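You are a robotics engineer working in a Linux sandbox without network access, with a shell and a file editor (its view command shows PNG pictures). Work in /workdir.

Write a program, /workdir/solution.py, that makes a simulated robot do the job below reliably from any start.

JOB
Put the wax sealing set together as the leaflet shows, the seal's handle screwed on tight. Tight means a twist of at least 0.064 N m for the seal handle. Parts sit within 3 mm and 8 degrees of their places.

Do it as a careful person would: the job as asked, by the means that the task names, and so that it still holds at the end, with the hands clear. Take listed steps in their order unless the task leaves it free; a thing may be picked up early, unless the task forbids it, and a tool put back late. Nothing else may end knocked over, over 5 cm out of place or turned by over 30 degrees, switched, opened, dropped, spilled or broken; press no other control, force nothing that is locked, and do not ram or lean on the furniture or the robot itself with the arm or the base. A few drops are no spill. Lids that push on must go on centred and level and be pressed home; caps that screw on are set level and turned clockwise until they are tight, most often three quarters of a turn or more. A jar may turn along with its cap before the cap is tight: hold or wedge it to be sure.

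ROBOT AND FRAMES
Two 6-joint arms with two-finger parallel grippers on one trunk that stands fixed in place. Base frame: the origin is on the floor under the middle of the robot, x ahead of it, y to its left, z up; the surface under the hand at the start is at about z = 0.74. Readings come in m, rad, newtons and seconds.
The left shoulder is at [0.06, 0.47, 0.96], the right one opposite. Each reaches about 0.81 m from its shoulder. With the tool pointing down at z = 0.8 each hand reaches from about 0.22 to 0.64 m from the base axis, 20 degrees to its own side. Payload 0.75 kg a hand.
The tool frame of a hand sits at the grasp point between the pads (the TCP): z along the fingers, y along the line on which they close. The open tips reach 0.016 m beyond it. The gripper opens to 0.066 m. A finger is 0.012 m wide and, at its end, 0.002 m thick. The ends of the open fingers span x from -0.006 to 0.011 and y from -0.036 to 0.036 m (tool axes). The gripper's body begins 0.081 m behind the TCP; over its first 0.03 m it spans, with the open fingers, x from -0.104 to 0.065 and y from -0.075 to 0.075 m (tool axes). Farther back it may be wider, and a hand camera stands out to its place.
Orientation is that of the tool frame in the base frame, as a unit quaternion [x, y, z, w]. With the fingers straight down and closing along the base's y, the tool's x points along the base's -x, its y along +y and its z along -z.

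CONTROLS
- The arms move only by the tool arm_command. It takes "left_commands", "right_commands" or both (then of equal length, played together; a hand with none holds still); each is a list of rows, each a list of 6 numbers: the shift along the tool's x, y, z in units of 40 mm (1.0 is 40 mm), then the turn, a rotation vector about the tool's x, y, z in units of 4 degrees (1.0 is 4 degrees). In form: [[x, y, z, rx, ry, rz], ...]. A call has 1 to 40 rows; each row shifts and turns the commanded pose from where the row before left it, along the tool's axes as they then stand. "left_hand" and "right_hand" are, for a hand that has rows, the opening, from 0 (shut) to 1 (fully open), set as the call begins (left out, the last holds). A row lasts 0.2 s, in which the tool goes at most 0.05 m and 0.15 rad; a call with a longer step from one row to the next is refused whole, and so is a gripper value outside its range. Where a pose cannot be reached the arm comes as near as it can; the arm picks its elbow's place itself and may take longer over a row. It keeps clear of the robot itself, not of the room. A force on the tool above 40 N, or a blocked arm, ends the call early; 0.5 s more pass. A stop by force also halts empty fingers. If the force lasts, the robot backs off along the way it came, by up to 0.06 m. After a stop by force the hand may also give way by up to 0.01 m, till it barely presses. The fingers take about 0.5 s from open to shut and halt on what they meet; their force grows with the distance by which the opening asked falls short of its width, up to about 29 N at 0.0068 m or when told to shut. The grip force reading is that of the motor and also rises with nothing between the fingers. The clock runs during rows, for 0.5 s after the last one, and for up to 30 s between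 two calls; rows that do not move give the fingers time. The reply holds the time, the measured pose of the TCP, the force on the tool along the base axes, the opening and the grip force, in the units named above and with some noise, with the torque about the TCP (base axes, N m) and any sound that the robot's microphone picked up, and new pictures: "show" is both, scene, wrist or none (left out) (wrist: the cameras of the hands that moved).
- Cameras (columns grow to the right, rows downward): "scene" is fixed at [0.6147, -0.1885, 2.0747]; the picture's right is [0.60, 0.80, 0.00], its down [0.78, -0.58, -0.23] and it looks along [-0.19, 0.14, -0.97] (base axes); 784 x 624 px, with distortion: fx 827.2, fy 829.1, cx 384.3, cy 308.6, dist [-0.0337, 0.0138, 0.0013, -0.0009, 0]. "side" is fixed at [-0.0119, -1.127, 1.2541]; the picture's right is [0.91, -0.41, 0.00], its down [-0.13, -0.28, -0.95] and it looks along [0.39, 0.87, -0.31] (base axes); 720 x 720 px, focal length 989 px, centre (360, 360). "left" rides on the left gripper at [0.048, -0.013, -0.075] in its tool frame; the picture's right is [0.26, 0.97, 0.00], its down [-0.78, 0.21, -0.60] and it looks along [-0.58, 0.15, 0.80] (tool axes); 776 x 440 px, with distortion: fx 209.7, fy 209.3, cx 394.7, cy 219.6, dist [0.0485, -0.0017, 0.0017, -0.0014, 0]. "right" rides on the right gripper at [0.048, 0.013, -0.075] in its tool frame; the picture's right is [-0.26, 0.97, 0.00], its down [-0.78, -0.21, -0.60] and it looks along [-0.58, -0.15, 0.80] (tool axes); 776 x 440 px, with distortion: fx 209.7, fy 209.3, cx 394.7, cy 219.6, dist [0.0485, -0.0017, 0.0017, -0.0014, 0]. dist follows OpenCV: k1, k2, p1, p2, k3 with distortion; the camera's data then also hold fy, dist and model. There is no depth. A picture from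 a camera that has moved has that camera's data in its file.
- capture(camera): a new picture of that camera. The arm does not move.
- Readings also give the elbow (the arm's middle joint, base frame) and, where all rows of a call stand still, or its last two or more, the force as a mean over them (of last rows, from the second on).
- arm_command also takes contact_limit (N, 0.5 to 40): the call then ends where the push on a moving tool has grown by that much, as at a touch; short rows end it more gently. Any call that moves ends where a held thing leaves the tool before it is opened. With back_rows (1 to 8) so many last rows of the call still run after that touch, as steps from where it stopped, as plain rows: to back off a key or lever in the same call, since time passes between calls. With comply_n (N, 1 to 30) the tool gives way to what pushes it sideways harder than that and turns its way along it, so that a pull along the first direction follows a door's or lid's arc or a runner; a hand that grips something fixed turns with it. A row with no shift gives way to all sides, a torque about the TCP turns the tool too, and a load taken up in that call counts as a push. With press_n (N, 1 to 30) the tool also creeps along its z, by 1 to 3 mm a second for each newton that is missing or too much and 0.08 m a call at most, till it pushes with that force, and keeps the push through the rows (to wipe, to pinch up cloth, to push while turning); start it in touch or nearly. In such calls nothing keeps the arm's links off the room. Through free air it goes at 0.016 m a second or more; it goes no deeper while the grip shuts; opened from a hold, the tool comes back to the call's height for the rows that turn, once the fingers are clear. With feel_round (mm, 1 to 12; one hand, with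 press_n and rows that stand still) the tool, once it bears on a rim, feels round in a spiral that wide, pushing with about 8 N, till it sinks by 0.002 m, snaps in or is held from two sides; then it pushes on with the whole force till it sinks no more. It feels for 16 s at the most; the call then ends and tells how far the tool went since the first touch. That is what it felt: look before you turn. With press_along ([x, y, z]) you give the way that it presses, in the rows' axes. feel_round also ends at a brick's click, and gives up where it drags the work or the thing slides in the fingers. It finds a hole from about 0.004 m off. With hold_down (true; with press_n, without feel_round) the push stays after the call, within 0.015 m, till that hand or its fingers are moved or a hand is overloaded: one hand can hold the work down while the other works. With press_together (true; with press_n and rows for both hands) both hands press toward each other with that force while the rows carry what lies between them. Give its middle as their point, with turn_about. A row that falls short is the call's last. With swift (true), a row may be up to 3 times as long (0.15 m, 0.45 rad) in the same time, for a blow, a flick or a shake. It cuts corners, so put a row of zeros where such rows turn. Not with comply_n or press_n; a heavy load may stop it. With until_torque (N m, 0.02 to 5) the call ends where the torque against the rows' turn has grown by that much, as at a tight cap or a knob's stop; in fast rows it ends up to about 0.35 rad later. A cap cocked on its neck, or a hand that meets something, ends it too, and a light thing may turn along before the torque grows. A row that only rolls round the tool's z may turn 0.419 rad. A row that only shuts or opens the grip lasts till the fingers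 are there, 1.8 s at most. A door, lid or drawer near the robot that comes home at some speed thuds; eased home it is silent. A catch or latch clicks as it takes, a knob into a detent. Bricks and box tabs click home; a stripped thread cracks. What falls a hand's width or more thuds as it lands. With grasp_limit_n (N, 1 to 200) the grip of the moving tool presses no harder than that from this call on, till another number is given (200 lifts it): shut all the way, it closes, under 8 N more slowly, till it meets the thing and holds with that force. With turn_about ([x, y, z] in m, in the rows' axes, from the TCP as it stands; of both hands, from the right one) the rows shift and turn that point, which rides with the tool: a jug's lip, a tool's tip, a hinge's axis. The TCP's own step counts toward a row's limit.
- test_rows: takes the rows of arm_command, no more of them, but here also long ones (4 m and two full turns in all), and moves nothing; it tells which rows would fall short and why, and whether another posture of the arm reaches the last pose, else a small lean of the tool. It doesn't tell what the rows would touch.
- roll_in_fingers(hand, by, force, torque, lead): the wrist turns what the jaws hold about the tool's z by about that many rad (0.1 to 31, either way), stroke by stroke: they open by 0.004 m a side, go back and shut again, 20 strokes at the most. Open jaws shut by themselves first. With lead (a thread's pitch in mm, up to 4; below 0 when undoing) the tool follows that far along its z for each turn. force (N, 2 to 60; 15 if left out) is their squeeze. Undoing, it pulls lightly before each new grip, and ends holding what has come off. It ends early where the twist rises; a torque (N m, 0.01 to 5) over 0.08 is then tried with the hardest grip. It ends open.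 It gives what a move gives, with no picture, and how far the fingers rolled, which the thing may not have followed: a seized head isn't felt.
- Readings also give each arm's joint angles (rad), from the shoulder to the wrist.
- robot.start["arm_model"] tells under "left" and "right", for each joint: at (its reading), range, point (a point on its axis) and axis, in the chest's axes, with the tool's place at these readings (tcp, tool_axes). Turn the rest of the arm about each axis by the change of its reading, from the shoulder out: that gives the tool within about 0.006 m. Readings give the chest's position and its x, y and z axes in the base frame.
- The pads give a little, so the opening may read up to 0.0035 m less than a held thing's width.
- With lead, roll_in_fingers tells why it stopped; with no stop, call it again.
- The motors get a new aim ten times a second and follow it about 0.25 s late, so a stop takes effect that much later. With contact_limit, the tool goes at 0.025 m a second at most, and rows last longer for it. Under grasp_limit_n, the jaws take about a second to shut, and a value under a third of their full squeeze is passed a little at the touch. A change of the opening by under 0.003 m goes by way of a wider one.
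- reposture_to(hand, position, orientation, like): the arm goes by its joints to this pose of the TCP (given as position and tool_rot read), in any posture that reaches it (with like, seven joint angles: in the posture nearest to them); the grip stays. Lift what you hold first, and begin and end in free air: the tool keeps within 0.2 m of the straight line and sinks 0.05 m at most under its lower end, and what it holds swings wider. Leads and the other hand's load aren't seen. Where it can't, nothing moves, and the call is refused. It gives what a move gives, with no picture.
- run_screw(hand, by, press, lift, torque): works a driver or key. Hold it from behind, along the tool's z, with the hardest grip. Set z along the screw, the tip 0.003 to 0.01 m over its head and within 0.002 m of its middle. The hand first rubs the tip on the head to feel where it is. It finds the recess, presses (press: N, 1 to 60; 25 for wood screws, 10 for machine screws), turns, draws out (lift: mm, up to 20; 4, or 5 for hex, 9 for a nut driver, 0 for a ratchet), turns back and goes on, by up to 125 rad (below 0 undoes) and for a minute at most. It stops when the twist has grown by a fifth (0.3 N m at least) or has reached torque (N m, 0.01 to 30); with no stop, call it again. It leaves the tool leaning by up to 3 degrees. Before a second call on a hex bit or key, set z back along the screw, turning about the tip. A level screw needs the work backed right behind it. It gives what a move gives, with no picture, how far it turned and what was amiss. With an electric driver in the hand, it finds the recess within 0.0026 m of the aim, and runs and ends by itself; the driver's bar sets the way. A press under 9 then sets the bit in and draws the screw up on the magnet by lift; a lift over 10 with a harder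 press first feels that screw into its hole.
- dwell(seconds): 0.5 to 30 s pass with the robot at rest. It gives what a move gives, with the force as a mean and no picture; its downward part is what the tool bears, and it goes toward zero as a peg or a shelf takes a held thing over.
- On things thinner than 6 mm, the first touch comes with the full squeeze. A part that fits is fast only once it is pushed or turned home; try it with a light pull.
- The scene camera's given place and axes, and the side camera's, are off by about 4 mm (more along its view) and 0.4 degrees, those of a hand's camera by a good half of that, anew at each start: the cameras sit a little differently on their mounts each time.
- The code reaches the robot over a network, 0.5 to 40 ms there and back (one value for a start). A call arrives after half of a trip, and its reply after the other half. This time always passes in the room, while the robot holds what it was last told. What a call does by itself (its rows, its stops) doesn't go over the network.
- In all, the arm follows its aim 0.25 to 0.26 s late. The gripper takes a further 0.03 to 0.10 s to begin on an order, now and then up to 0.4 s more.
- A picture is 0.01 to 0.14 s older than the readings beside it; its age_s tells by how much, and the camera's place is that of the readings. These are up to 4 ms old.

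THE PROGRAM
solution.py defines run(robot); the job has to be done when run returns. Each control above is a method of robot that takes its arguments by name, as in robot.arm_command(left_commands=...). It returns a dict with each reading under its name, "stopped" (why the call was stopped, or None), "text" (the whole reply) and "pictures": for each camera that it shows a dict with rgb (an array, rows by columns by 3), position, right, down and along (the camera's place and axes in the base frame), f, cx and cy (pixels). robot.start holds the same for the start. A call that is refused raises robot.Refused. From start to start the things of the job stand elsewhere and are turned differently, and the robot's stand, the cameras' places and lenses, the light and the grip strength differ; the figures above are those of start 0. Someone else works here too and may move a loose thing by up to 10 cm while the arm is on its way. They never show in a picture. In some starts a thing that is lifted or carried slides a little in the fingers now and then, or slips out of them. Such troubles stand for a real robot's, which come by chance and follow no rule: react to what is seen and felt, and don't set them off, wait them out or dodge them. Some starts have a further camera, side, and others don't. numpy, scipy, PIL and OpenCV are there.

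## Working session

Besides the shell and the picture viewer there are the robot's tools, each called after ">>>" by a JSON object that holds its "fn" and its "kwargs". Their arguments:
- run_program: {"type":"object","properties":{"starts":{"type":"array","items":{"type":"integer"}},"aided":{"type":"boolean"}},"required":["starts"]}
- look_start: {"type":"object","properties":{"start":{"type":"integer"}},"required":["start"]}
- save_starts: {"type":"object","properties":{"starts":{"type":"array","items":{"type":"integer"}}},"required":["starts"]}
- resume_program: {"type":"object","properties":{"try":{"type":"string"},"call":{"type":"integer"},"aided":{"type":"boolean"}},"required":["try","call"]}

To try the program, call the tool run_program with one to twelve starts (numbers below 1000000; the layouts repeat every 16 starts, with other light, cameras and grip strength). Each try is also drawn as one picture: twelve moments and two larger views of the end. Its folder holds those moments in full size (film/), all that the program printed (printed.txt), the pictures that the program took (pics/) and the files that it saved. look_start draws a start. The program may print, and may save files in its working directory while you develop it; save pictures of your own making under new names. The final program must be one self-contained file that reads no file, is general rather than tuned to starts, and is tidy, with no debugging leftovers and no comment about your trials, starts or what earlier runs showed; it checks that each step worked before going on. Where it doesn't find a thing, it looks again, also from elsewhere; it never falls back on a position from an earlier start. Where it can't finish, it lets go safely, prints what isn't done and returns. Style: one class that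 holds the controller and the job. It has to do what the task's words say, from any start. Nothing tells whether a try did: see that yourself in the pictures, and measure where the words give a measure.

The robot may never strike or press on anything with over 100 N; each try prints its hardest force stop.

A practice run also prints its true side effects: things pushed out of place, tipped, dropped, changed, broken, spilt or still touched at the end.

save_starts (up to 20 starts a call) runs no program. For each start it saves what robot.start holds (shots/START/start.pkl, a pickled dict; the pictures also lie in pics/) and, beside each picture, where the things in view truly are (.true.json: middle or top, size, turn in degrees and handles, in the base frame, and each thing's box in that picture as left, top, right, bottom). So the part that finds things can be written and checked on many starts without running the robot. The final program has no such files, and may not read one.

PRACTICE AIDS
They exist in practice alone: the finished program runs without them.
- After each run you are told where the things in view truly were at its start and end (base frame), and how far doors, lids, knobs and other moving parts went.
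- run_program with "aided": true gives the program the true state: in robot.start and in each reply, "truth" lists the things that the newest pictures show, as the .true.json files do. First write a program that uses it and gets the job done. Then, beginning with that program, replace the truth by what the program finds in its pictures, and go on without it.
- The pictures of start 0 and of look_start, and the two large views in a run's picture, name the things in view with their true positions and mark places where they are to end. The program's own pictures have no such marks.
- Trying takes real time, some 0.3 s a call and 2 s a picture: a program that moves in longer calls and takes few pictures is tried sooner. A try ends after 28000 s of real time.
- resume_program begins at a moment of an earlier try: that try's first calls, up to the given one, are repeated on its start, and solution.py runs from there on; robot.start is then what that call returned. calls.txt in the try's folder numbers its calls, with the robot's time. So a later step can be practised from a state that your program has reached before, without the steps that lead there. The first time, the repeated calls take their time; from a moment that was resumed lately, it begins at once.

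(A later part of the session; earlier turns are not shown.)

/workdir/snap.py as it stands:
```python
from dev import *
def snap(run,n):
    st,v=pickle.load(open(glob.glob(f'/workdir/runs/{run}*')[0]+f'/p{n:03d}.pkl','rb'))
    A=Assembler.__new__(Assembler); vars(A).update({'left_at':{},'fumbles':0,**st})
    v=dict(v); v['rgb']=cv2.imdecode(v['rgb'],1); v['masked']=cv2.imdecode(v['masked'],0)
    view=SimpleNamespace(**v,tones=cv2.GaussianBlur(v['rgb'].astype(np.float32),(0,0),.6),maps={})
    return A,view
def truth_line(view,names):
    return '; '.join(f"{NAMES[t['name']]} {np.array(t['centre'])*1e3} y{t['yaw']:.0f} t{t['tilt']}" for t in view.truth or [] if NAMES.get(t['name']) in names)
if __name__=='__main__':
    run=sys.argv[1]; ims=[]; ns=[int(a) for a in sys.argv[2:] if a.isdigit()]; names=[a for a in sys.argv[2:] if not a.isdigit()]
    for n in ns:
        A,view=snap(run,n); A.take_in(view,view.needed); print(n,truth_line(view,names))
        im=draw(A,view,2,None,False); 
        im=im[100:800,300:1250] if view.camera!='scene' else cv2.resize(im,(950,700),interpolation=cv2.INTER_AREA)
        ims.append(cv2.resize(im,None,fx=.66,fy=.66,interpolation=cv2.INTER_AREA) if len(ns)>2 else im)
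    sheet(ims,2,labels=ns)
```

```bash
cd /workdir; cat src/c_move.py src/d_find.py
```

```text
    # -------------------------------------------------------------- moving

    def send(self, hand, aims, still=0, **options):
        """Plays joint aims as rows."""
        rows, T = [], forward(hand, self.aim[hand])[0]
        for q in aims:
            U = forward(hand, q)[0]
            step = gap(T, U)
            count = int(max(norm(step[:3]) / 0.045, norm(step[3:]) / 0.14)) + 1
            for _ in range(count):
                rows.append((np.r_[step[:3] @ T[:3, :3] / 0.04, step[3:] @ T[:3, :3] / (4 * DEG)] / count).tolist())
                T = nudge(T, step / count)
            self.aim[hand] = q
        rows += [[0.0] * 6] * still
        for start in range(0, len(rows), 40):
            self.take_reply(self.robot.arm_command(**{hand + "_commands": rows[start:start + 40]}, **options))
            if why := self.reply["stopped"]:
                self.anchor(hand)
                raise RuntimeError(why)

    def take_reply(self, reply):
        self.reply = reply
        for hand in SIDES:
            self.note_joints(hand, self.read_joints(hand))

    def anchor(self, hand):
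        """After a stop the commanded pose is unknown: commands the pose where the arm stands."""
        self.aim[hand] = self.joints[hand] + self.lag[hand]
        T = forward(hand, self.aim[hand])[0]
        self.take_reply(self.robot.reposture_to(hand=hand, position=T[:3, 3].tolist(),
                                                orientation=Rotation.from_matrix(T[:3, :3]).as_quat().tolist()))

    def follow(self, hand, path, still=0, push=0.0, since=None, **options):
        """Goes through these joint readings, leading each joint by its friction, and pushing down by so many newtons.

        A first row takes up the friction, where the arm stands or at the readings since. With a push the shoulder
        is led up only where it plainly has to rise. Without one, the lag and the shoulder's friction are learned
        from where the arm comes to rest.
        """
        aims, last = [], self.joints[hand] if since is None else since
        for q in path:
            change = q - last + np.array([0, 0.25e-3, 0, 0, 0, 0]) * push
            self.way[hand] = np.where(np.abs(change) > 2e-4, np.sign(change), self.way[hand])
            load = push * jacobian(hand, q, apply(forward(hand, q)[0], TIP))[2]
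            lead = self.lag[hand] + self.friction[hand] * self.way[hand] - load / STIFFNESS
            aims += [last + lead] * (len(path) > 1 and not aims) + [q + lead]
            last = q
        self.send(hand, aims, still, **options)
        if not push:
            short = 0.8 * (last - self.joints[hand])
            wider = np.clip(self.friction[hand][1] + short[1] * self.way[hand][1] / 2, 0.01, 0.028) - self.friction[hand][1]
            self.friction[hand][1] += wider
            short[1] -= wider * self.way[hand][1]
            self.lag[hand] = np.clip(self.lag[hand] + short, SAG - MOST_LAG, SAG + MOST_LAG)

    def readings_for(self, hand, T):
        """What the joints read when the tool truly is at T."""
        return backward(hand, T @ inv(self.local[hand])) - self.offset[hand]

    def glide(self, hand, goal, pace=0.015, **options):
        """Takes the tool along a straight line, by pace a row."""
        T = self.where(hand)
        step = gap(T, goal)
        count = int(max(norm(step[:3]), 0.2 * norm(step[3:])) / pace) + 1
        shares = np.arange(1, count + 1) / count
        self.follow(hand, [self.within_reach(hand, nudge(T, step * share)) for share in shares], **options)

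    def miss(self, hand, goal, point):
        """The step that takes a point of the tool to where it is with the tool at goal."""
        return gap(self.where(hand) @ pose(point), goal @ pose(point))

    def creep(self, hand, miss, point):
        """One small step by miss at a point of the tool, sparing the shoulder a reversal where it can."""
        weights = 1 / np.array([0.3 * MM] * 2 + [1.5 * MM] + [0.5 * DEG] * 3)
        q = self.joints[hand]
        J = jacobian(hand, q + self.offset[hand], apply(self.where(hand), point)) * weights[:, None]
        for _ in range(2):
            step = np.linalg.solve(J.T @ J + np.eye(6) / 0.02 ** 2, J.T @ (miss * weights))
            J = J * ((step * self.way[hand] > 0) | (np.abs(step) > 0.3 * FRICTION))
        if step[2] < 0 and q[2] + step[2] < STRETCHED:
            raise RuntimeError(f"the {hand} arm is at the end of its reach")
        self.follow(hand, [q + step])

    def settle(self, hand, goal, point=TIP, across=0.6, height=2.0, turn=1.0):
        """Creeps until a point of the tool is within these bounds (mm, degrees) of its place at goal."""
        for _ in range(8):
            miss = self.miss(hand, goal, point)
            if norm(miss[:2]) < across * MM and abs(miss[2]) < height * MM and norm(miss[3:]) < turn * DEG:
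                return True
            self.creep(hand, 0.7 * miss, point)
        return False

    def grip(self, hand, width, force=200):
        """Opens or shuts the fingers to a width and gives the width that they come to."""
        self.send(hand, [], 4, grasp_limit_n=force, **{hand + "_hand": float(np.clip(width / JAW, 0, 1))})
        return self.width(hand)

    # -------------------------------------------------------------- keeping clear

    def held(self, hand):
        return next((name for name in self.parts() if self.parent[name] == hand), None)

    def obstacles(self, *without, clutter=True):
        """Points on everything that stands on the table."""
        skins = [apply(self.where(name), SHAPES[name].skin) for name in self.parts()
                 if name not in without and self.parent[name] not in SIDES]
        return np.concatenate([self.clutter[:None if clutter else 0], *skins])

    def room(self, T, width, obstacles):
        """How far the hand at T keeps from the obstacles, the table and the leaflet, beyond a margin."""
        corners = np.concatenate([both_fingers(FINGER, width).reshape(-1, 3), HOUSING.reshape(-1, 3)])
        points = apply(T, corners)
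        behind = (self.leaflet - points[:, 0]) * np.cos(LEAFLET_LEAN) + (points[:, 2] - TABLE) * np.sin(LEAFLET_LEAN)
        room = np.min(np.minimum(points[:, 2] - TABLE, behind - 4 * MM) - 0.06 * norm(corners - TIP))
        near = apply(inv(T), obstacles[norm(obstacles - T[:3, 3]) < 0.2])
        return min(room, np.min(-depth_in_hand(near, width) - 0.06 * norm(near - TIP), initial=1.0))

    def travel(self, hand, goal, width=None):
        """Goes up, over and down to goal, as low as is safe for the hand and what it holds."""
        name, obstacles = self.held(hand), self.obstacles()
        start, wide = self.where(hand), max(self.width(hand), width or 0)

        def clear(q):
            T = forward(hand, q + self.offset[hand])[0]
            room = self.room(T, wide, obstacles)
            if name:
                U = T @ self.local[name]
                room = min(room, apply(U, SHAPES[name].skin)[:, 2].min() - TABLE - 0.01,
                           -depth_in(SHAPES[name], apply(inv(U), obstacles)).max())
            return room

        ways = []
        for level in min(start[2, 3], goal[2, 3]) + np.arange(0, 0.2, 0.012):
            ends = [self.within_reach(hand, raised(T, max(0, level - T[2, 3]))) for T in (start, goal)]
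            count = int(np.max(np.abs(ends[1] - ends[0]) / [0.04, 0.04, 0.08, 0.1, 0.1, 0.13])) + 2
            ways.append((min(map(clear, np.linspace(*ends, 2 * count))), level, ends, count))
            if ways[-1][0] > CLEARANCE:
                break
        _, level, path, count = max(ways, key=lambda way: way[0])
        if level > start[2, 3] + 0.003:
            self.glide(hand, raised(start, level - start[2, 3]))
        opening = {} if width is None else {hand + "_hand": min(width / JAW, 1.0)}
        ease = np.sin(np.linspace(0, np.pi / 2, int(1.3 * count) + 1)[1:]) ** 2
        self.follow(hand, path[0] + ease[:, None] * (path[-1] - path[0]), 1, **opening)
        if level > goal[2, 3] + 0.003:
            self.glide(hand, goal, still=1)

    def within_reach(self, hand, T):
        """The joint readings for T, drawn in toward the shoulder if the arm would be stretched."""
        out = (T[:3, 3] - HAND * T[:3, 2] - shoulder(hand)) * [1, 1, 0]
        for _ in range(30):
            q = self.readings_for(hand, T)
            if q[2] >= STRETCHED:
                break
            T = nudge(T, np.r_[-0.002 * unit(out), 0, 0, 0])
        return q

    def strain(self, hand, T, margin=0.0):
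        """How awkward poses are for an arm: very much so within margin of a joint's end, and infinite out of reach."""
        q = self.readings_for(hand, T)
        strain = (np.maximum([0, 0, 1, 0, 0.6, 0] - q, 0) ** 2 @ [0, 0, 6, 0, 3, 0] + q ** 2 @ [0, 0, 0, 0.25, 0, 0.06]
                  + 1.5 * (np.pi - tilt_of(T)) ** 2)
        slack = np.minimum((q - LOW) * [1, 1, 1, 1, 2, 1], 10 * (HIGH - q)).min(-1)
        return np.where(slack < 0, np.inf, strain + AWKWARD * (slack < margin))

    def park(self, hand, ahead=0.26):
        """Takes a hand out of the other's way and out of the scene camera's view of the work."""
        tip = (0.38, 0.3 * SIDES[hand], 0.87) if self.held(hand) else (ahead, (0.72 - ahead) * SIDES[hand], 0.97)
        goal = pointing(tip, (ahead - 0.22) * SIDES[hand], 0)
        if norm(self.where(hand)[:3, 3] - goal[:3, 3]) > 0.06:
            self.travel(hand, goal)

    def view_from(self, hand, point, distance):
        """Brings a hand's camera to bear on a point about that far beyond the fingertips; gives whether it could."""
        self.park(OTHER[hand])
        obstacles = self.obstacles()
        for away, lean in product(distance + np.array([0, 0.04, 0.08]), np.arange(5, 60, 5) * DEG):
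            T = pointing(point, bearing(hand, point), lean) @ pose((-0.02, 0, -away))
            if self.strain(hand, T) < np.inf and self.room(T, JAW, obstacles) > 0.03:
                self.travel(hand, T, None if self.held(hand) else JAW)
                return True
        return False

    # -------------------------------------------------------------- finding things

    def riders(self, name):
        return [other for other in self.parts() if self.parent[other] == name]

    def fit_at(self, view, name, T, doubt):
        """Fits a thing that rests near T to the picture; None if too little of it would show."""
        back = inv(self.where(view.camera))
        turn, rows = np.kron(np.eye(2), back[:3, :3]), self.edges_of(view, name, T)
        if len(rows) >= 12:
            return locate(view, back @ T, rows, turn @ doubt @ turn.T, self.rng)

    def rate(self, view, top, name, T, doubt=RESTING):
        """How well a thing at T fits the picture by its edges and its colour, from 0 to 1."""
        fit = self.fit_at(view, name, T, doubt)
        if fit is None or fit.share < (FOUND if view.camera == "scene" else PLAIN * FAINT.get(name, 1)):
            return 0.0
        T, look = self.where(view.camera) @ fit.pose, LOOKS[name]
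        pixels = np.rint(project(top, apply(inv(top.given) @ T, look.patches))).astype(int)
        column, row = np.clip(pixels, 0, np.array(EXTENT) - 1).T
        patches = apply(T, look.patches)
        if any(depth_in(SHAPES[other], apply(inv(self.where(other)), patches)).max() > -MM
               for other in set(self.parts()) - self.lost - {name}):
            return 0.0
        misses = sum(other == name and norm(at - patches.mean(0)[:2]) < 0.015 for other, at in self.missed)
        return fit.share ** 2 * np.sqrt(tinted(top.colours[row, column], look.tint).mean()) * 0.75 ** misses

    def come_to_rest(self, name, T, eye):
        """How a part that shows from eye as if it lay on the table at T lies on the things there; None if there are none."""
        others = [(SHAPES[other], inv(self.where(other))) for other in set(self.parts()) - self.lost - {name}
                  if norm(self.where(other)[:3, 3] - T[:3, 3]) < 0.2]
        centre, heights = LOOKS[name].patches.mean(0), np.arange(0, 76, 2) * MM
        ray = eye - apply(T, centre)
        for step in range(4):
            skin, middle = apply(T, SHAPES[name].skin), apply(T, centre)
            columns = skin[:, None] * [1, 1, 0] + (TABLE + heights[:, None] + 2 * MM) * UP
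            solid = np.zeros(columns.shape[:2], bool)
            for body, back in others:
                solid |= depth_in(body, apply(back, columns)) > MM
            if not step and not solid.any():
                return None
            floor, arms = TABLE + (solid * (heights + 4 * MM)).max(1), (skin - middle)[:, [1, 0]] * [1, -1]
            lift, *tilts = linprog([1] + [MM] * 4, -np.c_[np.ones(len(skin)), arms, -arms], skin[:, 2] - floor,
                                   bounds=[(None, None)] + [(0, 0.25)] * 4).x
            turn = rot((tilts[0] - tilts[2], tilts[1] - tilts[3], 0))
            T = pose(middle + lift * ray / ray[2], turn) @ pose(-middle) @ T
        return T

    def odds(self, name, T):
        """How likely a thing is to be at T: near where it left the hand, or else not far from the board."""
        at = apply(T, LOOKS[name].patches.mean(0))[:2]
        if name in self.left_at:
            return 1.6 * (norm(at - self.left_at[name][:2]) < 0.15)
        away = 0 if name == "board" or "board" in self.lost else norm(at - self.where("board")[:2, 3])
        return np.interp(away, (0.3, 0.42), (1, 0.5))

    def resting_places(self, view, top, name):
        """Where a thing may lie, on the table or on other things, as odds, parent, pose and doubt."""
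        for rest in LOOKS[name].rests:
            doubt = RESTING + (tilt_of(rest) > DEG) * spread(0.5, 1) + (tilt_of(rest) > 1) * spread((3, 3, 0), 0)
            places = likely_places(top, name, rest, CORNER[0] if name == "board" else self.leaflet)
            if name in RODS and name in self.left_at and tilt_of(rest) < DEG:
                places = standing_places(view, inv(self.where(view.camera)), name, self.left_at[name], self.leaflet)
            for T in places:
                if name == "board" and self.riders(name) and T[:3, 0] @ self.where(name)[:3, 0] < 0:
                    T = T @ flat(0, 0, 0, np.pi)
                odds = self.odds(name, T)
                if odds and name in PARTS and (U := self.come_to_rest(name, T, top.given[:3, 3])) is not None:
                    yield 0.6 * odds, None, U, doubt + spread((1, 1, 3), 4)
                    odds *= 0.5
                if odds:
                    yield odds, None, T, doubt

    def own_places(self, name):
        """The places made for a part that it may be in, given like resting places."""
        if name in PILLARS and "rack" not in self.lost:
            for hole in RACK_HOLES:
                yield 1.7, "rack", hole, spread(0.4, 0.7)
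        if name in self.left_at:
            seat = PARTS[name].seats[0, :3, 3]
            if norm(apply(self.where("board"), seat) - self.left_at[name]) < 0.04:
                for turn in range(0, 360, 4 if name == "spoon" else 360):
                    yield 1.3, "board", flat(*seat, yaw_of(self.relative(name, "board")[0]) + turn * DEG), spread(1, 2)

    def spot(self, view, top, name):
        """Seeks a thing anywhere on the table and takes it into the belief; gives whether it is found."""
        merit = 0.3 if name in self.lost else max(0.3, 1.3 * self.rate(view, top, name, self.where(name)))
        rated = [(odds * self.rate(view, top, name, self.where(parent) @ T, RESTING if parent else doubt), parent, T, doubt)
                 for odds, parent, T, doubt in [*self.own_places(name), *self.resting_places(view, top, name)]]
        score, parent, T, doubt = max(rated, key=lambda place: place[0], default=[0] * 4)
        if score <= merit:
            return False
        self.suppose(name, parent, T, doubt + (parent is None) * spread((30, 30, 0), (0, 0, 20)))
        if parent == "board":
            self.doubted.add(name)
        elif parent is None:
            fit = self.fit_at(view, name, T, doubt)
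            self.correct(name, view.camera, fit.pose, fit.information)
            self.loosen(name, 0.3 * doubt)
        return True

    def map_table(self, top):
        """Notes the other things on the table, and the table's own extent."""
        points = on_table(*np.meshgrid(*map(np.arange, EXTENT)))
        bare = (tinted(cv2.blur(top.colours, (3, 3)), BARE) > 0.3) & (points[..., 0] < self.leaflet - 0.004)
        bare = cv2.morphologyEx(np.uint8(bare & (top.masked == 0)), cv2.MORPH_OPEN, np.ones((5, 5)))
        regions = cv2.findContours(bare, cv2.RETR_EXTERNAL, cv2.CHAIN_APPROX_SIMPLE)[0]
        table = cv2.fillConvexPoly(0 * bare, cv2.convexHull(max(regions, key=cv2.contourArea)), 1)
        inside = cv2.distanceTransform(table, cv2.DIST_L2, 3) * GRAIN
        for name in set(self.parts()) - self.lost:
            mask_hull(top, apply(inv(top.given) @ self.where(name), SHAPES[name].skin), 4)
        other = np.uint8((inside > 0.01) & (bare == 0) & (top.masked == 0))
        other = cv2.morphologyEx(other, cv2.MORPH_OPEN, np.ones((5, 5)))
        self.clutter = lifted(points[::3, ::3][other[::3, ::3] > 0], top.given[:3, 3], 0.024)
        self.ground = points[::10, ::10][inside[::10, ::10] > 0.035]

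    def review(self, camera):
        """Checks the loose things against a new picture and seeks those that are lost or have moved."""
        view = self.capture(camera)
        seen = self.take_in(view)
        top = overhead(view, self.where(view.camera))
        for name in LOOKS:
            moved = (camera == "scene" and name not in [*seen, *self.left_at] and self.parent.get(name, name) is None
                     and len(self.edges_of(view, name)) > 20)
            if (name in self.lost or moved) and self.spot(view, top, name):
                self.lost.discard(name)
                if name == "board" and camera == "scene" and not len(self.ground):
                    self.leaflet = leaflet_foot(top, self.where(name))
        if camera == "scene" and "board" not in self.lost and not any(map(self.held, SIDES)):
            self.map_table(top)

    def search_near(self, hand, x, y):
        """Seeks the lost things about a point on the table with a hand's camera."""
        point = np.array([x, y, TABLE])
        if self.lost and self.view_from(hand, point - 0.06 * heading(bearing(hand, point)), 0.16):
            self.review(hand)

    def survey(self):
        """Finds what is lost: where a hand last had it, with the scene camera, with the arms elsewhere, and all over."""
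        for x, y, _ in [self.left_at[name] for name in sorted(self.lost & set(self.left_at))]:
            for hand in sorted(SIDES, key=lambda hand: -SIDES[hand] * y):
                self.search_near(hand, x, y)
        for ahead in (0.26, 0.12):
            for hand in SIDES:
                self.park(hand, ahead)
            self.review("scene")
            if not self.lost:
                return
            self.left_at = {name: at for name, at in self.left_at.items() if name not in self.lost}
        for behind, y in product((0.08, 0.2), (0.24, 0.08, -0.08, -0.24)):
            self.search_near("left" if y > 0 else "right", self.leaflet - behind, y)
        if self.lost:
            raise RuntimeError("cannot find: " + ", ".join(sorted(self.lost)))

    def align(self, hand):
        """Learns an arm's errors from what its camera shows of the board and the rack."""
        seen = []
        for name, distance in [("board", 0.13), ("rack", 0.1), ("board", 0.18), ("rack", 0.16)]:
            if len(seen) < 2 and self.view_from(hand, self.where(name)[:3, 3], distance):
                seen += {name} & set(self.look(hand))
        if not seen:
            raise RuntimeError(f"the {hand} hand's camera does not find the board")
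        self.aligned.add(hand)
```

```bash
cd /workdir; cat ed.py; cat t35.py; cat mk.sh; cat brief.py | head -60; grep -n "" runs/028_start93/log.txt | sed -n 1,400p | grep -v "^\S* *P[0-9]" | head -80
```

```text
G,S,B,C,D,H,J=['/workdir/src/'+x for x in('a_geo.py','a_scene.py','b_belief.py','c_move.py','d_find.py','e_hand.py','f_job.py')]
def sub(f,a,b,n=1):
    s=open(f).read(); assert s.count(a)>=1,(f,a); assert n==0 or s.count(a)==n,(f,a,s.count(a)); open(f,'w').write(s.replace(a,b))
def between(f,a,b,new):
    s=open(f).read(); i=s.index(a); j=s.index(b,i) if b else len(s); open(f,'w').write(s[:i]+new+s[j:])
from snap import *
import re
for d in sorted(sum((glob.glob(f'runs/{a}_*') for a in sys.argv[1:]),[])):
    L=open(d+'/log.txt').read().split('\n'); out=[]
    i=next((k for k,l in enumerate(L) if l.strip().startswith('>put spoon board')),None)
    if i is None: continue
    j=next(k for k in range(i,len(L)) if L[k].strip().startswith('>sink'))
    n=int(re.search(r'P(\d+) ',[l for l in L[:j] if l.strip().startswith('P')][-1])[1])
    for m in (n,n+1):
        A,view=snap(d[5:],m); A.take_in(view,view.needed)
        T=inv(A.where('board'))@A.where('spoon'); t={x['name']:x for x in view.truth}
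        if 'melting spoon' not in t: continue
        out.append('belief h %5.1f bowl %5.1f pitch %5.1f true h %3.0f tilt %2.0f ring %s'%(apply(T,[.0395,0,0])[2]*1e3-67.5,T[2,3]*1e3-67.5,np.degrees(T[2,0]),t['melting spoon']['centre'][2]*1e3-805,t['melting spoon']['tilt'],t.get('stove ring',{}).get('tilt')))
    print(d[5:],' | '.join(out))
#!/bin/sh
cd /workdir; cat src/*.py exp/truth.py exp/log.py "$@" > solution.py; python -m py_compile solution.py
import sys,re,glob
for d in sys.argv[1:]:
  for f in sorted(glob.glob(f'runs/{d}*/log.txt')):
    out=[]
    for l in open(f):
        s=l.strip(); t=re.search(r' t(\d+)/',s)
        if s.startswith('>fit'): w=s.split(); out.append(f' {w[1][:3]}{w[2] if w[2].isdigit() else ""}@{t[1]}')
        elif s.startswith('>take'): out.append(re.search(r'hand=(.)',s)[1]+str(180-int(re.search(r'grasp=\[[^\]]*\]/-?\d+/(\d+)',s)[1])))
        elif s.startswith('<take False'): out.append('*')
        elif s.startswith('>put') and 'None' in s: out.append('_T')
        elif s.startswith('>sink'): out.append('.')
        elif s.startswith('<settle False'): out.append('~')
        elif s.startswith('>screw'): out.append(f' screw@{t[1]}')
        elif s.startswith('<plan_strokes'): out.append(s[14]+str(180-int(s.split('/')[-1].split(',')[0]))+'x'+s.split('..')[-1]+':')
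        elif s.startswith('<stroke'): out.append('F' if 'True' in s else '-')
        elif s.startswith('>inspect'): out.append(' I')
        elif s.startswith('doubted'): out.append(' ?'+','.join(x[:3] for x in eval(s[8:])) if len(s)<60 else '')
        elif s.startswith('>survey'): out.append(' S')
        elif s.startswith('PRINT Step'): out.append(' !'+s[19:][-24:]+'!')
        elif s.startswith('END'): out.append(' END '+s.split()[1].split('.')[0])
    print(f.split('/')[1].replace('start',''),''.join(out))
1:>survey  #0 t0/0
2: >travel left [262.8 460.1 986.5]/-178/180  #0 t0/0
3: >travel right [ 262.8 -460.1  986.5]/178/180  #1 t6/3
5: spot board (None, '[586.3  14.5 740. ] ax[-0. -0.] yaw-89.9')
6: spot rack (None, '[436.1  91.8 740. ] ax[0. 0.] yaw74.1')
7: spot ring (None, '[ 553.2 -154.9  740. ] ax[-0.  0.] yaw28.4')
8: spot spoon (None, '[ 458.  -126.3  755. ] ax[ 0.1 -5.8] yaw-85.3')
9: spot tealight (None, '[547.8 155.2 740. ] ax[0. 0.] yaw-0.2')
10: spot handle (None, '[496.7 268.4 740. ] ax[0. 0.] yaw0.0')
11: spot head (None, '[492.4 -56.1 740. ] ax[ 0. -0.] yaw13.3')
12: spot pillar 1 ('rack', '[429.7  70.6 744.7] ax[0. 0.] yaw74.0')
13: spot pillar 2 ('rack', '[442.4 114.8 744.7] ax[0. 0.] yaw74.0')
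14: spot pillar 3 ('rack', '[455.  159.1 744.7] ax[0. 0.] yaw74.0')
15:>align left  #4 t15/132
16: >travel left [555.1  42.7 882.4]/139/155 0.066  #4 t15/132
18: >travel left [442.4  85.6 858. ]/135/175 0.066  #8 t52/153
20:>align right  #11 t56/158
21: >travel left [262.8 460.1 986.5]/-178/180  #11 t56/158
22: >travel right [543.4 -19.4 878.3]/-137/150 0.066  #13 t66/166
24: >travel right [423.   76.5 857.3]/-124/160 0.066  #17 t78/176
26:>fit tealight  #20 t83/182
27: plan tealight cost=0.9207 hand=left grasp=[-3.8  2.2 25.7]/150/155 width=0.0375 end=5 turn=[0. 0. 0.]/0/0
28: >take tealight cost=0.9207 hand=left grasp=[-3.8  2.2 25.7]/150/155 width=0.0375 end=5 turn=[0. 0. 0.]/0/0  #20 t83/182
29:  >travel right [ 262.8 -460.1  986.5]/178/180  #20 t83/182
30:  >travel left [540.4 157.9 801.1]/139/155 0.066  #22 t95/191
34:  >settle left [540.8 158.3 765.5]/139/155 across=0.8 height=1.3 #32 t111/207
35:   c [ 0.4  1.  -3.2] went [ 1.1  0.2 -2. ] F [-6.1  2.5  3.4]
36:   c [-0.4  0.8 -1.8] went [-1.6  1.4 -2.8] F [-10.7   6.2   3.1]
37:   c [ 0.7 -0.2  0.2] went [ 0.1  0.1 -0.1] F [-10.5   5.5   2.7]
38:   c [ 0.7 -0.3  0.3] went [1.2 0.1 0.5] F [-10.7   6.    2.6]
39:  <settle True
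40:  >grip left 0  #36 t114/210
41:  <grip 0.0367
43:    held tealight [ 6.8 -0.1 25.1] ax[-24.8   1.5] yaw145.8 on board [-139.   -38.3   12.1] ax[-0.8  2. ] yaw79.8 w 0.0377
44: <take True
45: plan tealight cost=0.5091 hand=left grasp=[-4.3  1.9 25.6]/148/154 width=0.0377 end=5 turn=[0. 0. 0.]/0/0
46: >put tealight board [-36.    0.   11.3]/75/0  #40 t118/216
47:  >travel left [578.7  55.7 797.7]/133/154  #40 t118/216
49:    held tealight [ 6.7  0.  25.4] ax[-23.4   0.8] yaw146.1 on board [-33.3   1.2  30.9] ax[-1.  -1.8] yaw74.9 w 0.0364
51:    held tealight [ 6.5  0.  25.7] ax[-23.1   0.6] yaw146.2 on board [-35.6  -2.3  21.7] ax[ 0.2 -0. ] yaw74.9 w 0.0364
52:  >settle left [578.9  55.9 783.2]/134/156 [ 6.5  0.  25.7] 0.6  #48 t128/229
53:   c [ 1.6  0.3 -3.3] went [ 1.7 -0.5 -1.4] F [-3.2  0.9  1.9]
54:   c [ 0.4  0.7 -2.3] went [ 0.9  1.  -1.3] F [-5.8  3.3  2.5]
55:  <settle True
57:    held tealight [ 6.3  0.  25.9] ax[-23.1   0.4] yaw146.1 on board [-36.1   0.6  18.5] ax[-0.1 -0.3] yaw75.0 w 0.0364
58:  >sink left [578.9  56.1 777.7]/133/156 [ 6.3  0.  25.9] 0.0027 0.6  #52 t131/233
59:   c [-0.4 -0.1 -2.2] went [ 0.5  0.2 -1.2] F [-3.5  2.5  2.9]
60:   c [-0.7 -0.2 -1.2] went [-1.9  0.9 -4.2] F [-18.   12.9   3.4]
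61:   c [ 0.6 -0.9  0. ] went [ 0.9 -0.9 -0.7] F [-16.4  13.    2.1]
62:   c [-0.  -0.2 -2.2] went [ 0.3 -0.3 -0.4] F [-14.8  12.1   3.6]
63:   c [-0.2 -0.  -2.2] went [ 0.5 -0.6 -1.1] F [-1.  -0.4  3. ]
64:   c [-0.6  0.4 -2.2] went [ 0.6 -0.4 -0.2] F [ 2.6 -1.1  5.8]
66:    held tealight [ 6.9  0.1 25.1] ax[-24.6   0. ] yaw145.9 on board [-35.6   1.   10.7] ax[1.3 0.8] yaw75.0 w 0.0364
67:  >grip left 0.0504  #61 t137/242
68:  <grip 0.0504
70:     tealight on board [-36.    0.2  11.8] ax[0.5 0.7] yaw79.6 
71:>fit pillar 1  #65 t142/248
72: plan pillar 1 cost=1.548 hand=left grasp=[-5.1  5.1 47. ]/135/145 width=0.012 end=7 turn=[0. 0. 0.]/0/0
73: >take pillar 1 cost=1.548 hand=left grasp=[-5.1  5.1 47. ]/135/145 width=0.012 end=7 turn=[0. 0. 0.]/0/0  #65 t142/248
74:  >travel left [419.9  66.7 845.9]/-151/145 0.066  #65 t142/248
78:  >settle left [420.1  66.6 791.7]/-151/145 across=0.8 height=1.3 #76 t158/264
79:   c [-0.6  0.9 -3.4] went [ 0.  -0.6 -0.9] F [ 0.  -2.7  2.8]
80:   c [-0.7  1.4 -2.8] went [-0.4  1.9 -4.3] F [-1.1  2.3  2.9]
81:  <settle True
82:  >grip left 0  #78 t160/266
83:  <grip 0.011
85:    held pillar 1 [21.1 -0.  42. ] ax[-32.2  -0. ] yaw129.6 on board [ -54.8 -155.8   23.5] ax[ 0.4 -0.4] yaw164.0 w 0.011
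86: <take True
87: plan pillar 1 cost=0.7279 hand=left grasp=[-4.3  4.4 46.6]/135/146 width=0.011 end=7 turn=[0. 0. 0.]/0/0
88: >put pillar 1 board [-36.  31.   7.]/105/0  #82 t164/271
89:  >travel left [607.9  56.1 818.6]/150/146  #82 t164/271
91:    held pillar 1 [21.2  0.  42.1] ax[-32.2  -0.1] yaw129.6 on board [-32.7  33.1  37.3] ax[-0.5 -0.6] yaw104.9 w 0.011
93:    held pillar 1 [21.2  0.  41.9] ax[-32.2  -0. ] yaw129.6 on board [-36.5  29.4  19. ] ax[-0.   0.2] yaw104.8 w 0.011
94:  >settle left [608.   56.  803.7]/150/146 [21.2  0.  41.9] 0.6  #90 t176/286
95:   c [ 1.1 -0.4 -1.4] went [ 1.6  0.1 -0.8] F [-12.4   8.8   1.3]
96:   c [-0.  -0.4 -0.8] went [-0.5  0.1 -0.5] F [-9.2  7.4  2.8]
97:   c [ 0.4 -0.5 -0.4] went [ 0.1  0.4 -1.5] F [-9.   7.6  1.2]
98:   c [ 0.2 -0.7  0.6] went [-0.1 -0.2 -0.1] F [-8.5  7.6  3. ]
99:   c [ 0.3 -0.6  0.7] went [ 0.7 -0.5 -0.2] F [-14.9  13.5   1.2]
100:  <settle True
```

```bash
cd /workdir; python brief.py 028; grep -n -E "^ ?(>|<)?(fit|plan|take|put|PRINT|survey|spot)" runs/028_start93/log.txt | sed -n '/fit ring/,/fit spoon/p' | cut -c1-220; sed -n '/>screw/,$p' runs/028_start93/log.txt | grep -v " c \[" | tail -70 | cut -c1-200
```

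```text
028_62  S tea@79l30~. pil1@140l35. pil2@187l20. pil3@236r30. rin@304r35. spo@357r25. hea@409r25. han@460l5_T. han@518r35. screw@588r35x21:--------------FF I END 995
028_63  S tea@80l25. pil1@138r25~. pil3@208r15~.. pil2@278l20. rin@340r15~. spo@405r5. hea@456l25 !where it should be: head! S hea@501l25_T. hea@554r0. ?spo I han@654r5~. screw@717r0x37:--------FF I END 1070
028_70  S tea@88l15_T. tea@150r10. pil1@217r15. pil3@267r5. pil2@313r10. rin@358r5. spo@409r0. hea@457l0_T. hea@518r20. han@593r30. screw@650r0x37:-------FF I END 997
028_71  S tea@80l20~~. pil1@148l25. pil2@201l15. pil3@252l20. rin@303r30. spo@374r15~. hea@432r20. han@488l35~. screw@572r30x27:-----------FF I END 975
028_72  S tea@82l35. pil1@146r15~. pil2@222r15. pil3@270r5~. rin@322r10. spo@370r0. !here it should be: spoon! S ?spo I spo@623 ! the hands' reach: spoon! S !cannot find: spoon! S !cannot find: spoon! S !cannot find: spoon! S END 1362
028_73  S tea@78l15. pil2@139l20. pil3@194l15. pil1@242l10~~. rin@298r45 !where it should be: ring! S rin@343r45.~. spo@422r0_T. spo@472l18~. hea@546r5_T. hea@608l5~. han@688l20~. screw@739l0x37:--------FF I END 1070
028_74  S tea@84l25~. pil2@149l35. pil3@208r25. pil1@279l20.. rin@378r15. spo@438r31. hea@500l5. han@565l15. screw@609l15x31:---------FF I END 948
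028_75  S tea@84l30~~. pil2@154r30. pil3@224r25. pil1@278l25. rin@342r15. spo@409r31 ! is now the measured one! S spo@465r31. hea@521r0_T. hea@572l20~.. han@664l15. screw@720l30x27:-----------FF I END 1099
028_76  S tea@84l20. pil1@143l25. pil2@192l15~. pil3@242l20~.. rin@320r5_T. rin@378l35. spo@450r35. hea@516l30 !where it should be: head! S hea@562l15_T. hea@619r30. han@691l25~.. screw@789l40x19:------F---------FF I END 1211
028_77  S tea@82l25. pil1@144l35. pil3@199l30~. pil2@259l20~. rin@310r5_T. rin@370r45. spo@427r30. !here it should be: spoon! S ?spo I spo@562r15* spo@585l38 !here it should be: spoon! S ?rin spo@637 !here it should be: spoon! S ?rin spo@655 !ce to set the spoon down! S ?rin spo@658 !ce to set the spoon down! S ?rin spo@661 !ce to set the spoon down! S ?rin spo@664 !ce to set the spoon down! END 663
028_93  S tea@83l25. pil1@142l35. pil3@198l30. pil2@255l20. rin@308r5_T. rin@370r45_T. rin@414r45_T. rin@455r45~. spo@520r30. hea@572r30. han@623l10_T. han@687r30~. ?hea I screw@781r40x17:------------------FF !here it should be: board! S ?spo I screw@1230r40x17:FF I END 1352
028_94  S tea@79l30~. pil1@139l35. pil2@196l20~. pil2@247l25. pil3@291r30. rin@363r40. spo@420r25. hea@468r20 !slipped from the fingers! ! is now the measured one! S hea@509r20. hea@560r20. ?spo I han@633l5~_T. han@682r25~~. screw@756r35x21:--------------FF I END 1176
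228:>fit ring  #221 t308/457
229: plan ring cost=3.998 hand=right grasp=[-23.1  20.7  19.6]/-150/135 width=0.025 end=1 turn=[0. 0. 0.]/0/0
230: >plan_stopover ring [ 550.1 -152.3  739.7]/28/0  #221 t308/457
231: <plan_stopover cost=3.139 hand=right grasp=[-13.6  26.2  21. ]/-150/175 width=0.025 end=1 turn=[0. 0. 0.]/0/0 place=[ 525. -165.  740.]/-26/0
232: >take ring cost=3.139 hand=right grasp=[-13.6  26.2  21. ]/-150/175 width=0.025 end=1 turn=[0. 0. 0.]/0/0 place=[ 525. -165.  740.]/-26/0  #221 t308/459
250: <take True
251: >put ring None [ 525. -165.  740.]/-26/0  #244 t349/498
271:>fit ring  #265 t370/527
272: plan ring cost=3.063 hand=right grasp=[ -6.4 -30.4  19.6]/-30/135 width=0.025 end=0 turn=[0. 0. 0.]/0/0
273: >plan_stopover ring [ 528.9 -165.2  740. ]/-25/0  #265 t370/527
274: <plan_stopover cost=3.03 hand=right grasp=[ 26.2 -13.6  21. ]/-120/175 width=0.025 end=1 turn=[0. 0. 0.]/0/0 place=[ 540. -150.  740.]/-49/0
275: >take ring cost=3.063 hand=right grasp=[ -6.4 -30.4  19.6]/-30/135 width=0.025 end=0 turn=[0. 0. 0.]/0/0  #265 t370/530
289: <take True
290: plan ring cost=inf
314:>fit ring  #304 t414/584
315: plan ring cost=3.079 hand=right grasp=[ -6.4 -30.4  19.6]/-30/135 width=0.025 end=0 turn=[0. 0. 0.]/0/0
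316: >plan_stopover ring [ 524.9 -163.2  740. ]/-37/0  #304 t414/584
317: <plan_stopover cost=3.048 hand=right grasp=[ 22.8 -18.9  20.5]/-135/180 width=0.025 end=0 turn=[0. 0. 0.]/0/0 place=[ 525. -165.  740.]/-14/0
318: >take ring cost=3.079 hand=right grasp=[ -6.4 -30.4  19.6]/-30/135 width=0.025 end=0 turn=[0. 0. 0.]/0/0  #304 t414/586
332: <take True
333: plan ring cost=inf
358:>fit ring  #344 t455/644
359: plan ring cost=2.904 hand=right grasp=[ -9.7 -29.5  19.6]/180/135 width=0.025 end=1 turn=[0. 0. 0.]/0/0
360: >plan_stopover ring [ 540.9 -149.5  740.4]/-48/0  #344 t455/644
361: <plan_stopover cost=3.092 hand=right grasp=[ 26.2 -13.6  21. ]/-120/175 width=0.025 end=2 turn=[0. 0. 0.]/0/0 place=[ 540. -135.  740.]/-46/0
362: >take ring cost=2.904 hand=right grasp=[ -9.7 -29.5  19.6]/180/135 width=0.025 end=1 turn=[0. 0. 0.]/0/0  #344 t455/649
381: <take True
382: plan ring cost=1.715 hand=right grasp=[ -7.4 -28.2  19.7]/177/135 width=0.0255 end=1 turn=[0. 0. 0.]/0/0
383: >put ring board [-36.   0.  56.]/120/0  #368 t489/684
413:>fit spoon  #398 t520/734
>recover  #878 t1189/1642
 >grip right 0.0543  #878 t1189/1642
 <grip 0.0538
 >survey  #880 t1194/1645
  >travel right [ 262.8 -460.1  986.5]/178/180  #880 t1194/1645
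  P137 #885 boa/213:97 rac/164:99 spo/161:57 rin/122:94 han/77:71 hea/32:75
  spot board (None, '[587.8  14.9 740. ] ax[-0.  0.] yaw-98.2')
doubted ['spoon']
>inspect  #885 t1207/1666
 >travel left [569.4  30.8 876.2]/139/155 0.066  #885 t1207/1666
 P138 #889 spo/214:83+81 rin/204:90 boa/159:84+84 han/99:91 hea/44:64 pil2/23:83
    spoon on board [-34.    1.5  67.8] ax[0.6 0.5] yaw-38.5 
>screw  #889 t1230/1679
 >plan_strokes  #889 t1230/1679
 <plan_strokes right,[-5.1  0.  58.1]/180/140,..17
 >travel left [262.8 460.1 986.5]/-178/180  #889 t1230/1681
 >travel right [579.1 -42.8 862.1]/-100/140 0.04  #891 t1245/1689
 P139 #896 spo/201:75 rac/167:99 rin/164:93(3mm) boa/151:95 han/116:77+78 hea/51:73 pil3/47:60
    handle on board [53.9  0.1 23.5] ax[-0.2 -0.7] yaw81.4 board [587.7  15.8 740. ] ax[-0.1 -0. ] yaw-98.1
 P140 #899 boa/240:84+85 han/231:63 han/231:63+67+68+69 rac/159:97 rin/104:92 spo/101:71 hea/52:77 pil3/27:63
    handle on board [53.9  0.2 23.4] ax[-0.2 -0.6] yaw81.6 board [587.7  15.9 740. ] ax[-0.1 -0. ] yaw-98.2
 >settle right [579.2 -42.6 821.5]/-100/140 [0. 0. 8.] across=1 height=3 turn=2 #899 t1263/1705
 <settle True
 >stroke right 16 2  #899 t1263/1705
  >grip right 0  #899 t1263/1705
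  <grip 0.0226
  s [ 1.6  1.4  2.   0.6  0.4 -1.1] Fz 4.6 Tz -76 w 0.0222
  s [ 1.6  0.8  3.   0.6  0.2 -0.4] Fz 5.3 Tz -219 w 0.0222
  >grip right 0.04  #903 t1269/1714
  <grip 0.0403
 <stroke True
 P141 #907 boa/280:83+83 han/224:74 han/224:75+78 hea/105:76 rac/102:95 spo/56:68 rin/41:93 pil1/28:82 pil3/24:67 tea/22:74
    handle on board [53.9  0.1 23.4] ax[-0.3 -0.1] yaw81.3 board [588.   16.2 740. ] ax[-0.1 -0. ] yaw-98.2
 >settle right [577.3 -41.3 821.5]/-125/140 [0. 0. 8.] across=1 height=3 turn=2 #907 t1273/1720
 <settle True
 >stroke right 8 1  #912 t1278/1723
  >grip right 0  #912 t1278/1723
  <grip 0.0225
  s [ 0.5 -0.5 -1.   0.1  0.4 -1. ] Fz 0.2 Tz -145 w 0.0227
  s [ 0.8 -0.3 -0.6  0.1 -0.  -1. ] Fz -0.3 Tz -98 w 0.0224
  s [ 0.6  0.1  0.  -0.1 -0.1  0.2] Fz -0.7 Tz -58 w 0.0222
  s [ 1.5 -0.3 -0.4 -0.2  0.1 -0.2] Fz 4.2 Tz -95 w 0.0218
  s [ 2.  -0.1 -0.3 -0.  -0.2 -0.1] Fz 4.5 Tz -183 w 0.0218
  >grip right 0.04  #919 t1284/1736
  <grip 0.0403
 <stroke True
 P142 #923 han/228:79+80 boa/185:90 rin/81:90 spo/96:67 rac/82:99 tea/58:82 hea/52:60 pil3/46:70
    handle on board [53.8  0.2 22.9] ax[-0.7 -0.1] yaw81.4 board [588.9  15.6 740. ] ax[-0.1  0. ] yaw-101.3
doubted ['handle', 'head', 'pillar 1', 'pillar 2', 'pillar 3', 'ring', 'spoon', 'tealight']
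>inspect  #924 t1291/1742
 >travel right [ 262.8 -460.1  986.5]/178/180  #924 t1291/1742
 >travel left [570.5  31.5 876.2]/139/155 0.066  #927 t1303/1749
 P143 #931 spo/213:81+82 rin/205:88+88 boa/195:94 han/94:96 hea/40:82+85 pil2/22:86+91
    tealight on board [-35.7   0.2  11.6] ax[0.3 1. ] yaw79.6 
    head on board [53.9 -0.5 10.3] ax[0.8 0.6] yaw89.5 
    spoon on board [-33.9   1.3  67.8] ax[0.6 1.4] yaw-38.7 
    handle on board [54.   0.1 23. ] ax[ 0.2 -0. ] yaw82.1 board [588.9  15.5 740. ] ax[-0.1  0. ] yaw-101.3
    ring on board [-35.2  -0.6  56.3] ax[0.  0.3] yaw120.6 
    pillar 2 on board [-62.4 -15.8   7. ] ax[0.  0.3] yaw180.0 
    pillar 3 on board [ -9.1 -15.2   6.9] ax[-0.2  0.3] yaw-164.8 
    pillar 1 on board [-35.8  31.1   7. ] ax[-0.2 -0.1] yaw105.3 
 >travel left [262.8 460.1 986.5]/-178/180  #931 t1316/1758
 >travel right [549.5 -20.7 908.3]/-137/150 0.066  #933 t1330/1765
 P144 #937 spo/219:83 boa/150:94 rin/134:90 han/122:84 hea/56:91 rac/50:96
    tealight on board [-35.7   0.2  11.6] ax[0.3 1. ] yaw79.6 
    pillar 1 on board [-35.8  31.1   7. ] ax[-0.2 -0.1] yaw105.3 
    pillar 3 on board [ -9.1 -15.2   6.9] ax[-0.2  0.3] yaw-164.8 
>travel right [ 262.8 -460.1  986.5]/178/180  #937 t1341/1773
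PRINT The set is together and the handle is tight.
END 1352.5 1780.7320544719696
```

```bash
cd /workdir; sed -n '/>screw/,/>recover/p' runs/028_start93/log.txt | grep -v -E " c \[|grip|settle" | tail -42 | cut -c1-160
```

```text
 >travel right [579.1 -42.8 862.1]/-100/140 0.04  #891 t1245/1689
 P139 #896 spo/201:75 rac/167:99 rin/164:93(3mm) boa/151:95 han/116:77+78 hea/51:73 pil3/47:60
    handle on board [53.9  0.1 23.5] ax[-0.2 -0.7] yaw81.4 board [587.7  15.8 740. ] ax[-0.1 -0. ] yaw-98.1
 P140 #899 boa/240:84+85 han/231:63 han/231:63+67+68+69 rac/159:97 rin/104:92 spo/101:71 hea/52:77 pil3/27:63
    handle on board [53.9  0.2 23.4] ax[-0.2 -0.6] yaw81.6 board [587.7  15.9 740. ] ax[-0.1 -0. ] yaw-98.2
 >stroke right 16 2  #899 t1263/1705
  s [ 1.6  1.4  2.   0.6  0.4 -1.1] Fz 4.6 Tz -76 w 0.0222
  s [ 1.6  0.8  3.   0.6  0.2 -0.4] Fz 5.3 Tz -219 w 0.0222
 <stroke True
 P141 #907 boa/280:83+83 han/224:74 han/224:75+78 hea/105:76 rac/102:95 spo/56:68 rin/41:93 pil1/28:82 pil3/24:67 tea/22:74
    handle on board [53.9  0.1 23.4] ax[-0.3 -0.1] yaw81.3 board [588.   16.2 740. ] ax[-0.1 -0. ] yaw-98.2
 >stroke right 8 1  #912 t1278/1723
  s [ 0.5 -0.5 -1.   0.1  0.4 -1. ] Fz 0.2 Tz -145 w 0.0227
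  s [ 0.8 -0.3 -0.6  0.1 -0.  -1. ] Fz -0.3 Tz -98 w 0.0224
  s [ 0.6  0.1  0.  -0.1 -0.1  0.2] Fz -0.7 Tz -58 w 0.0222
  s [ 1.5 -0.3 -0.4 -0.2  0.1 -0.2] Fz 4.2 Tz -95 w 0.0218
  s [ 2.  -0.1 -0.3 -0.  -0.2 -0.1] Fz 4.5 Tz -183 w 0.0218
 <stroke True
 P142 #923 han/228:79+80 boa/185:90 rin/81:90 spo/96:67 rac/82:99 tea/58:82 hea/52:60 pil3/46:70
    handle on board [53.8  0.2 22.9] ax[-0.7 -0.1] yaw81.4 board [588.9  15.6 740. ] ax[-0.1  0. ] yaw-101.3
doubted ['handle', 'head', 'pillar 1', 'pillar 2', 'pillar 3', 'ring', 'spoon', 'tealight']
>inspect  #924 t1291/1742
 >travel right [ 262.8 -460.1  986.5]/178/180  #924 t1291/1742
 >travel left [570.5  31.5 876.2]/139/155 0.066  #927 t1303/1749
 P143 #931 spo/213:81+82 rin/205:88+88 boa/195:94 han/94:96 hea/40:82+85 pil2/22:86+91
    tealight on board [-35.7   0.2  11.6] ax[0.3 1. ] yaw79.6 
    head on board [53.9 -0.5 10.3] ax[0.8 0.6] yaw89.5 
    spoon on board [-33.9   1.3  67.8] ax[0.6 1.4] yaw-38.7 
    handle on board [54.   0.1 23. ] ax[ 0.2 -0. ] yaw82.1 board [588.9  15.5 740. ] ax[-0.1  0. ] yaw-101.3
    ring on board [-35.2  -0.6  56.3] ax[0.  0.3] yaw120.6 
    pillar 2 on board [-62.4 -15.8   7. ] ax[0.  0.3] yaw180.0 
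    pillar 3 on board [ -9.1 -15.2   6.9] ax[-0.2  0.3] yaw-164.8 
    pillar 1 on board [-35.8  31.1   7. ] ax[-0.2 -0.1] yaw105.3 
 >travel left [262.8 460.1 986.5]/-178/180  #931 t1316/1758
 >travel right [549.5 -20.7 908.3]/-137/150 0.066  #933 t1330/1765
 P144 #937 spo/219:83 boa/150:94 rin/134:90 han/122:84 hea/56:91 rac/50:96
    tealight on board [-35.7   0.2  11.6] ax[0.3 1. ] yaw79.6 
    pillar 1 on board [-35.8  31.1   7. ] ax[-0.2 -0.1] yaw105.3 
    pillar 3 on board [ -9.1 -15.2   6.9] ax[-0.2  0.3] yaw-164.8 
>travel right [ 262.8 -460.1  986.5]/178/180  #937 t1341/1773
PRINT The set is together and the handle is tight.
END 1352.5 1780.7320544719696
```

```bash
cd /workdir; awk '/>screw/{n++} n==1' runs/028_start93/log.txt | grep -v -E " c \[|grip|settle" | tail -32 | cut -c1-160
```

```text
  s [ 1.   0.5 -0.3 -0.  -0.  -0. ] Fz 9.8 Tz -25 w 0.0222
  s [ 0.1  0.3 -0.2 -0.2 -0.1  0.3] Fz 9.0 Tz -52 w 0.0222
  s [-0.6 -0.2 -0.3 -0.2 -0.4 -0. ] Fz 7.4 Tz -114 w 0.0222
 <stroke False
 P134 #854 boa/232:88+88 han/226:76+76 rac/156:91 hea/119:80 spo/73:37 rin/46:83 pil3/35:94
    handle on board [53.7  0.  23.2] ax[-0.3 -0.1] yaw81.3 board [581.5  18.2 740.1] ax[-0.1  0.1] yaw-90.2
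 >stroke right 16 2  #854 t1164/1607
  s [ 1.1 -0.6  0.2  0.7  0.7 -1.6] Fz 3.2 Tz -168 w 0.0222
  s [ 1.4 -0.8  0.6  0.7  0.3 -1.6] Fz 3.3 Tz -185 w 0.0222
 <stroke True
 P135 #862 boa/293:73 boa/293:74+74(3mm) han/218:80+85 hea/105:40 rac/89:97 rin/39:51 spo/41:41 pil3/37:35 tea/29:60
    handle on board [52.1 -0.4 23.5] ax[-0.5 -0.1] yaw81.0 board [581.9  15.6 740.1] ax[-0.1  0.1] yaw-90.4
 >stroke right 8 1  #867 t1178/1623
  s [ 2.3  0.5 -0.3  0.4 -0.1 -0.7] Fz 0.0 Tz -48 w 0.0225
  s [ 1.6 -0.4  0.1  0.3 -0.2 -0.5] Fz 1.4 Tz -95 w 0.0225
  s [ 2.  -0.8  0.1  0.1 -0.4 -0.3] Fz -1.0 Tz -101 w 0.0224
  s [ 2.2 -0.8  0.1 -0.  -0.2 -0.4] Fz 4.3 Tz -148 w 0.0225
  s [ 2.8 -0.   0.3  0.  -0.4 -0.2] Fz 4.9 Tz -172 w 0.0225
 <stroke True
 P136 #878 han/228:82+81 boa/214:53 boa/214:52+57+57+55 rin/92:73 rac/84:99 spo/73:27 tea/58:93(9mm) hea/53:51 pil3/46:76
    handle on board [52.2 -0.1 22.9] ax[-0.6 -0.3] yaw80.8 board [586.8  15.9 740.1] ax[-0.1  0.1] yaw-96.9
PRINT Step failed: not where it should be: board
>recover  #878 t1189/1642
 >survey  #880 t1194/1645
  >travel right [ 262.8 -460.1  986.5]/178/180  #880 t1194/1645
  P137 #885 boa/213:97 rac/164:99 spo/161:57 rin/122:94 han/77:71 hea/32:75
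  spot board (None, '[587.8  14.9 740. ] ax[-0.  0.] yaw-98.2')
doubted ['spoon']
>inspect  #885 t1207/1666
 >travel left [569.4  30.8 876.2]/139/155 0.066  #885 t1207/1666
 P138 #889 spo/214:83+81 rin/204:90 boa/159:84+84 han/99:91 hea/44:64 pil2/23:83
    spoon on board [-34.    1.5  67.8] ax[0.6 0.5] yaw-38.5 
```

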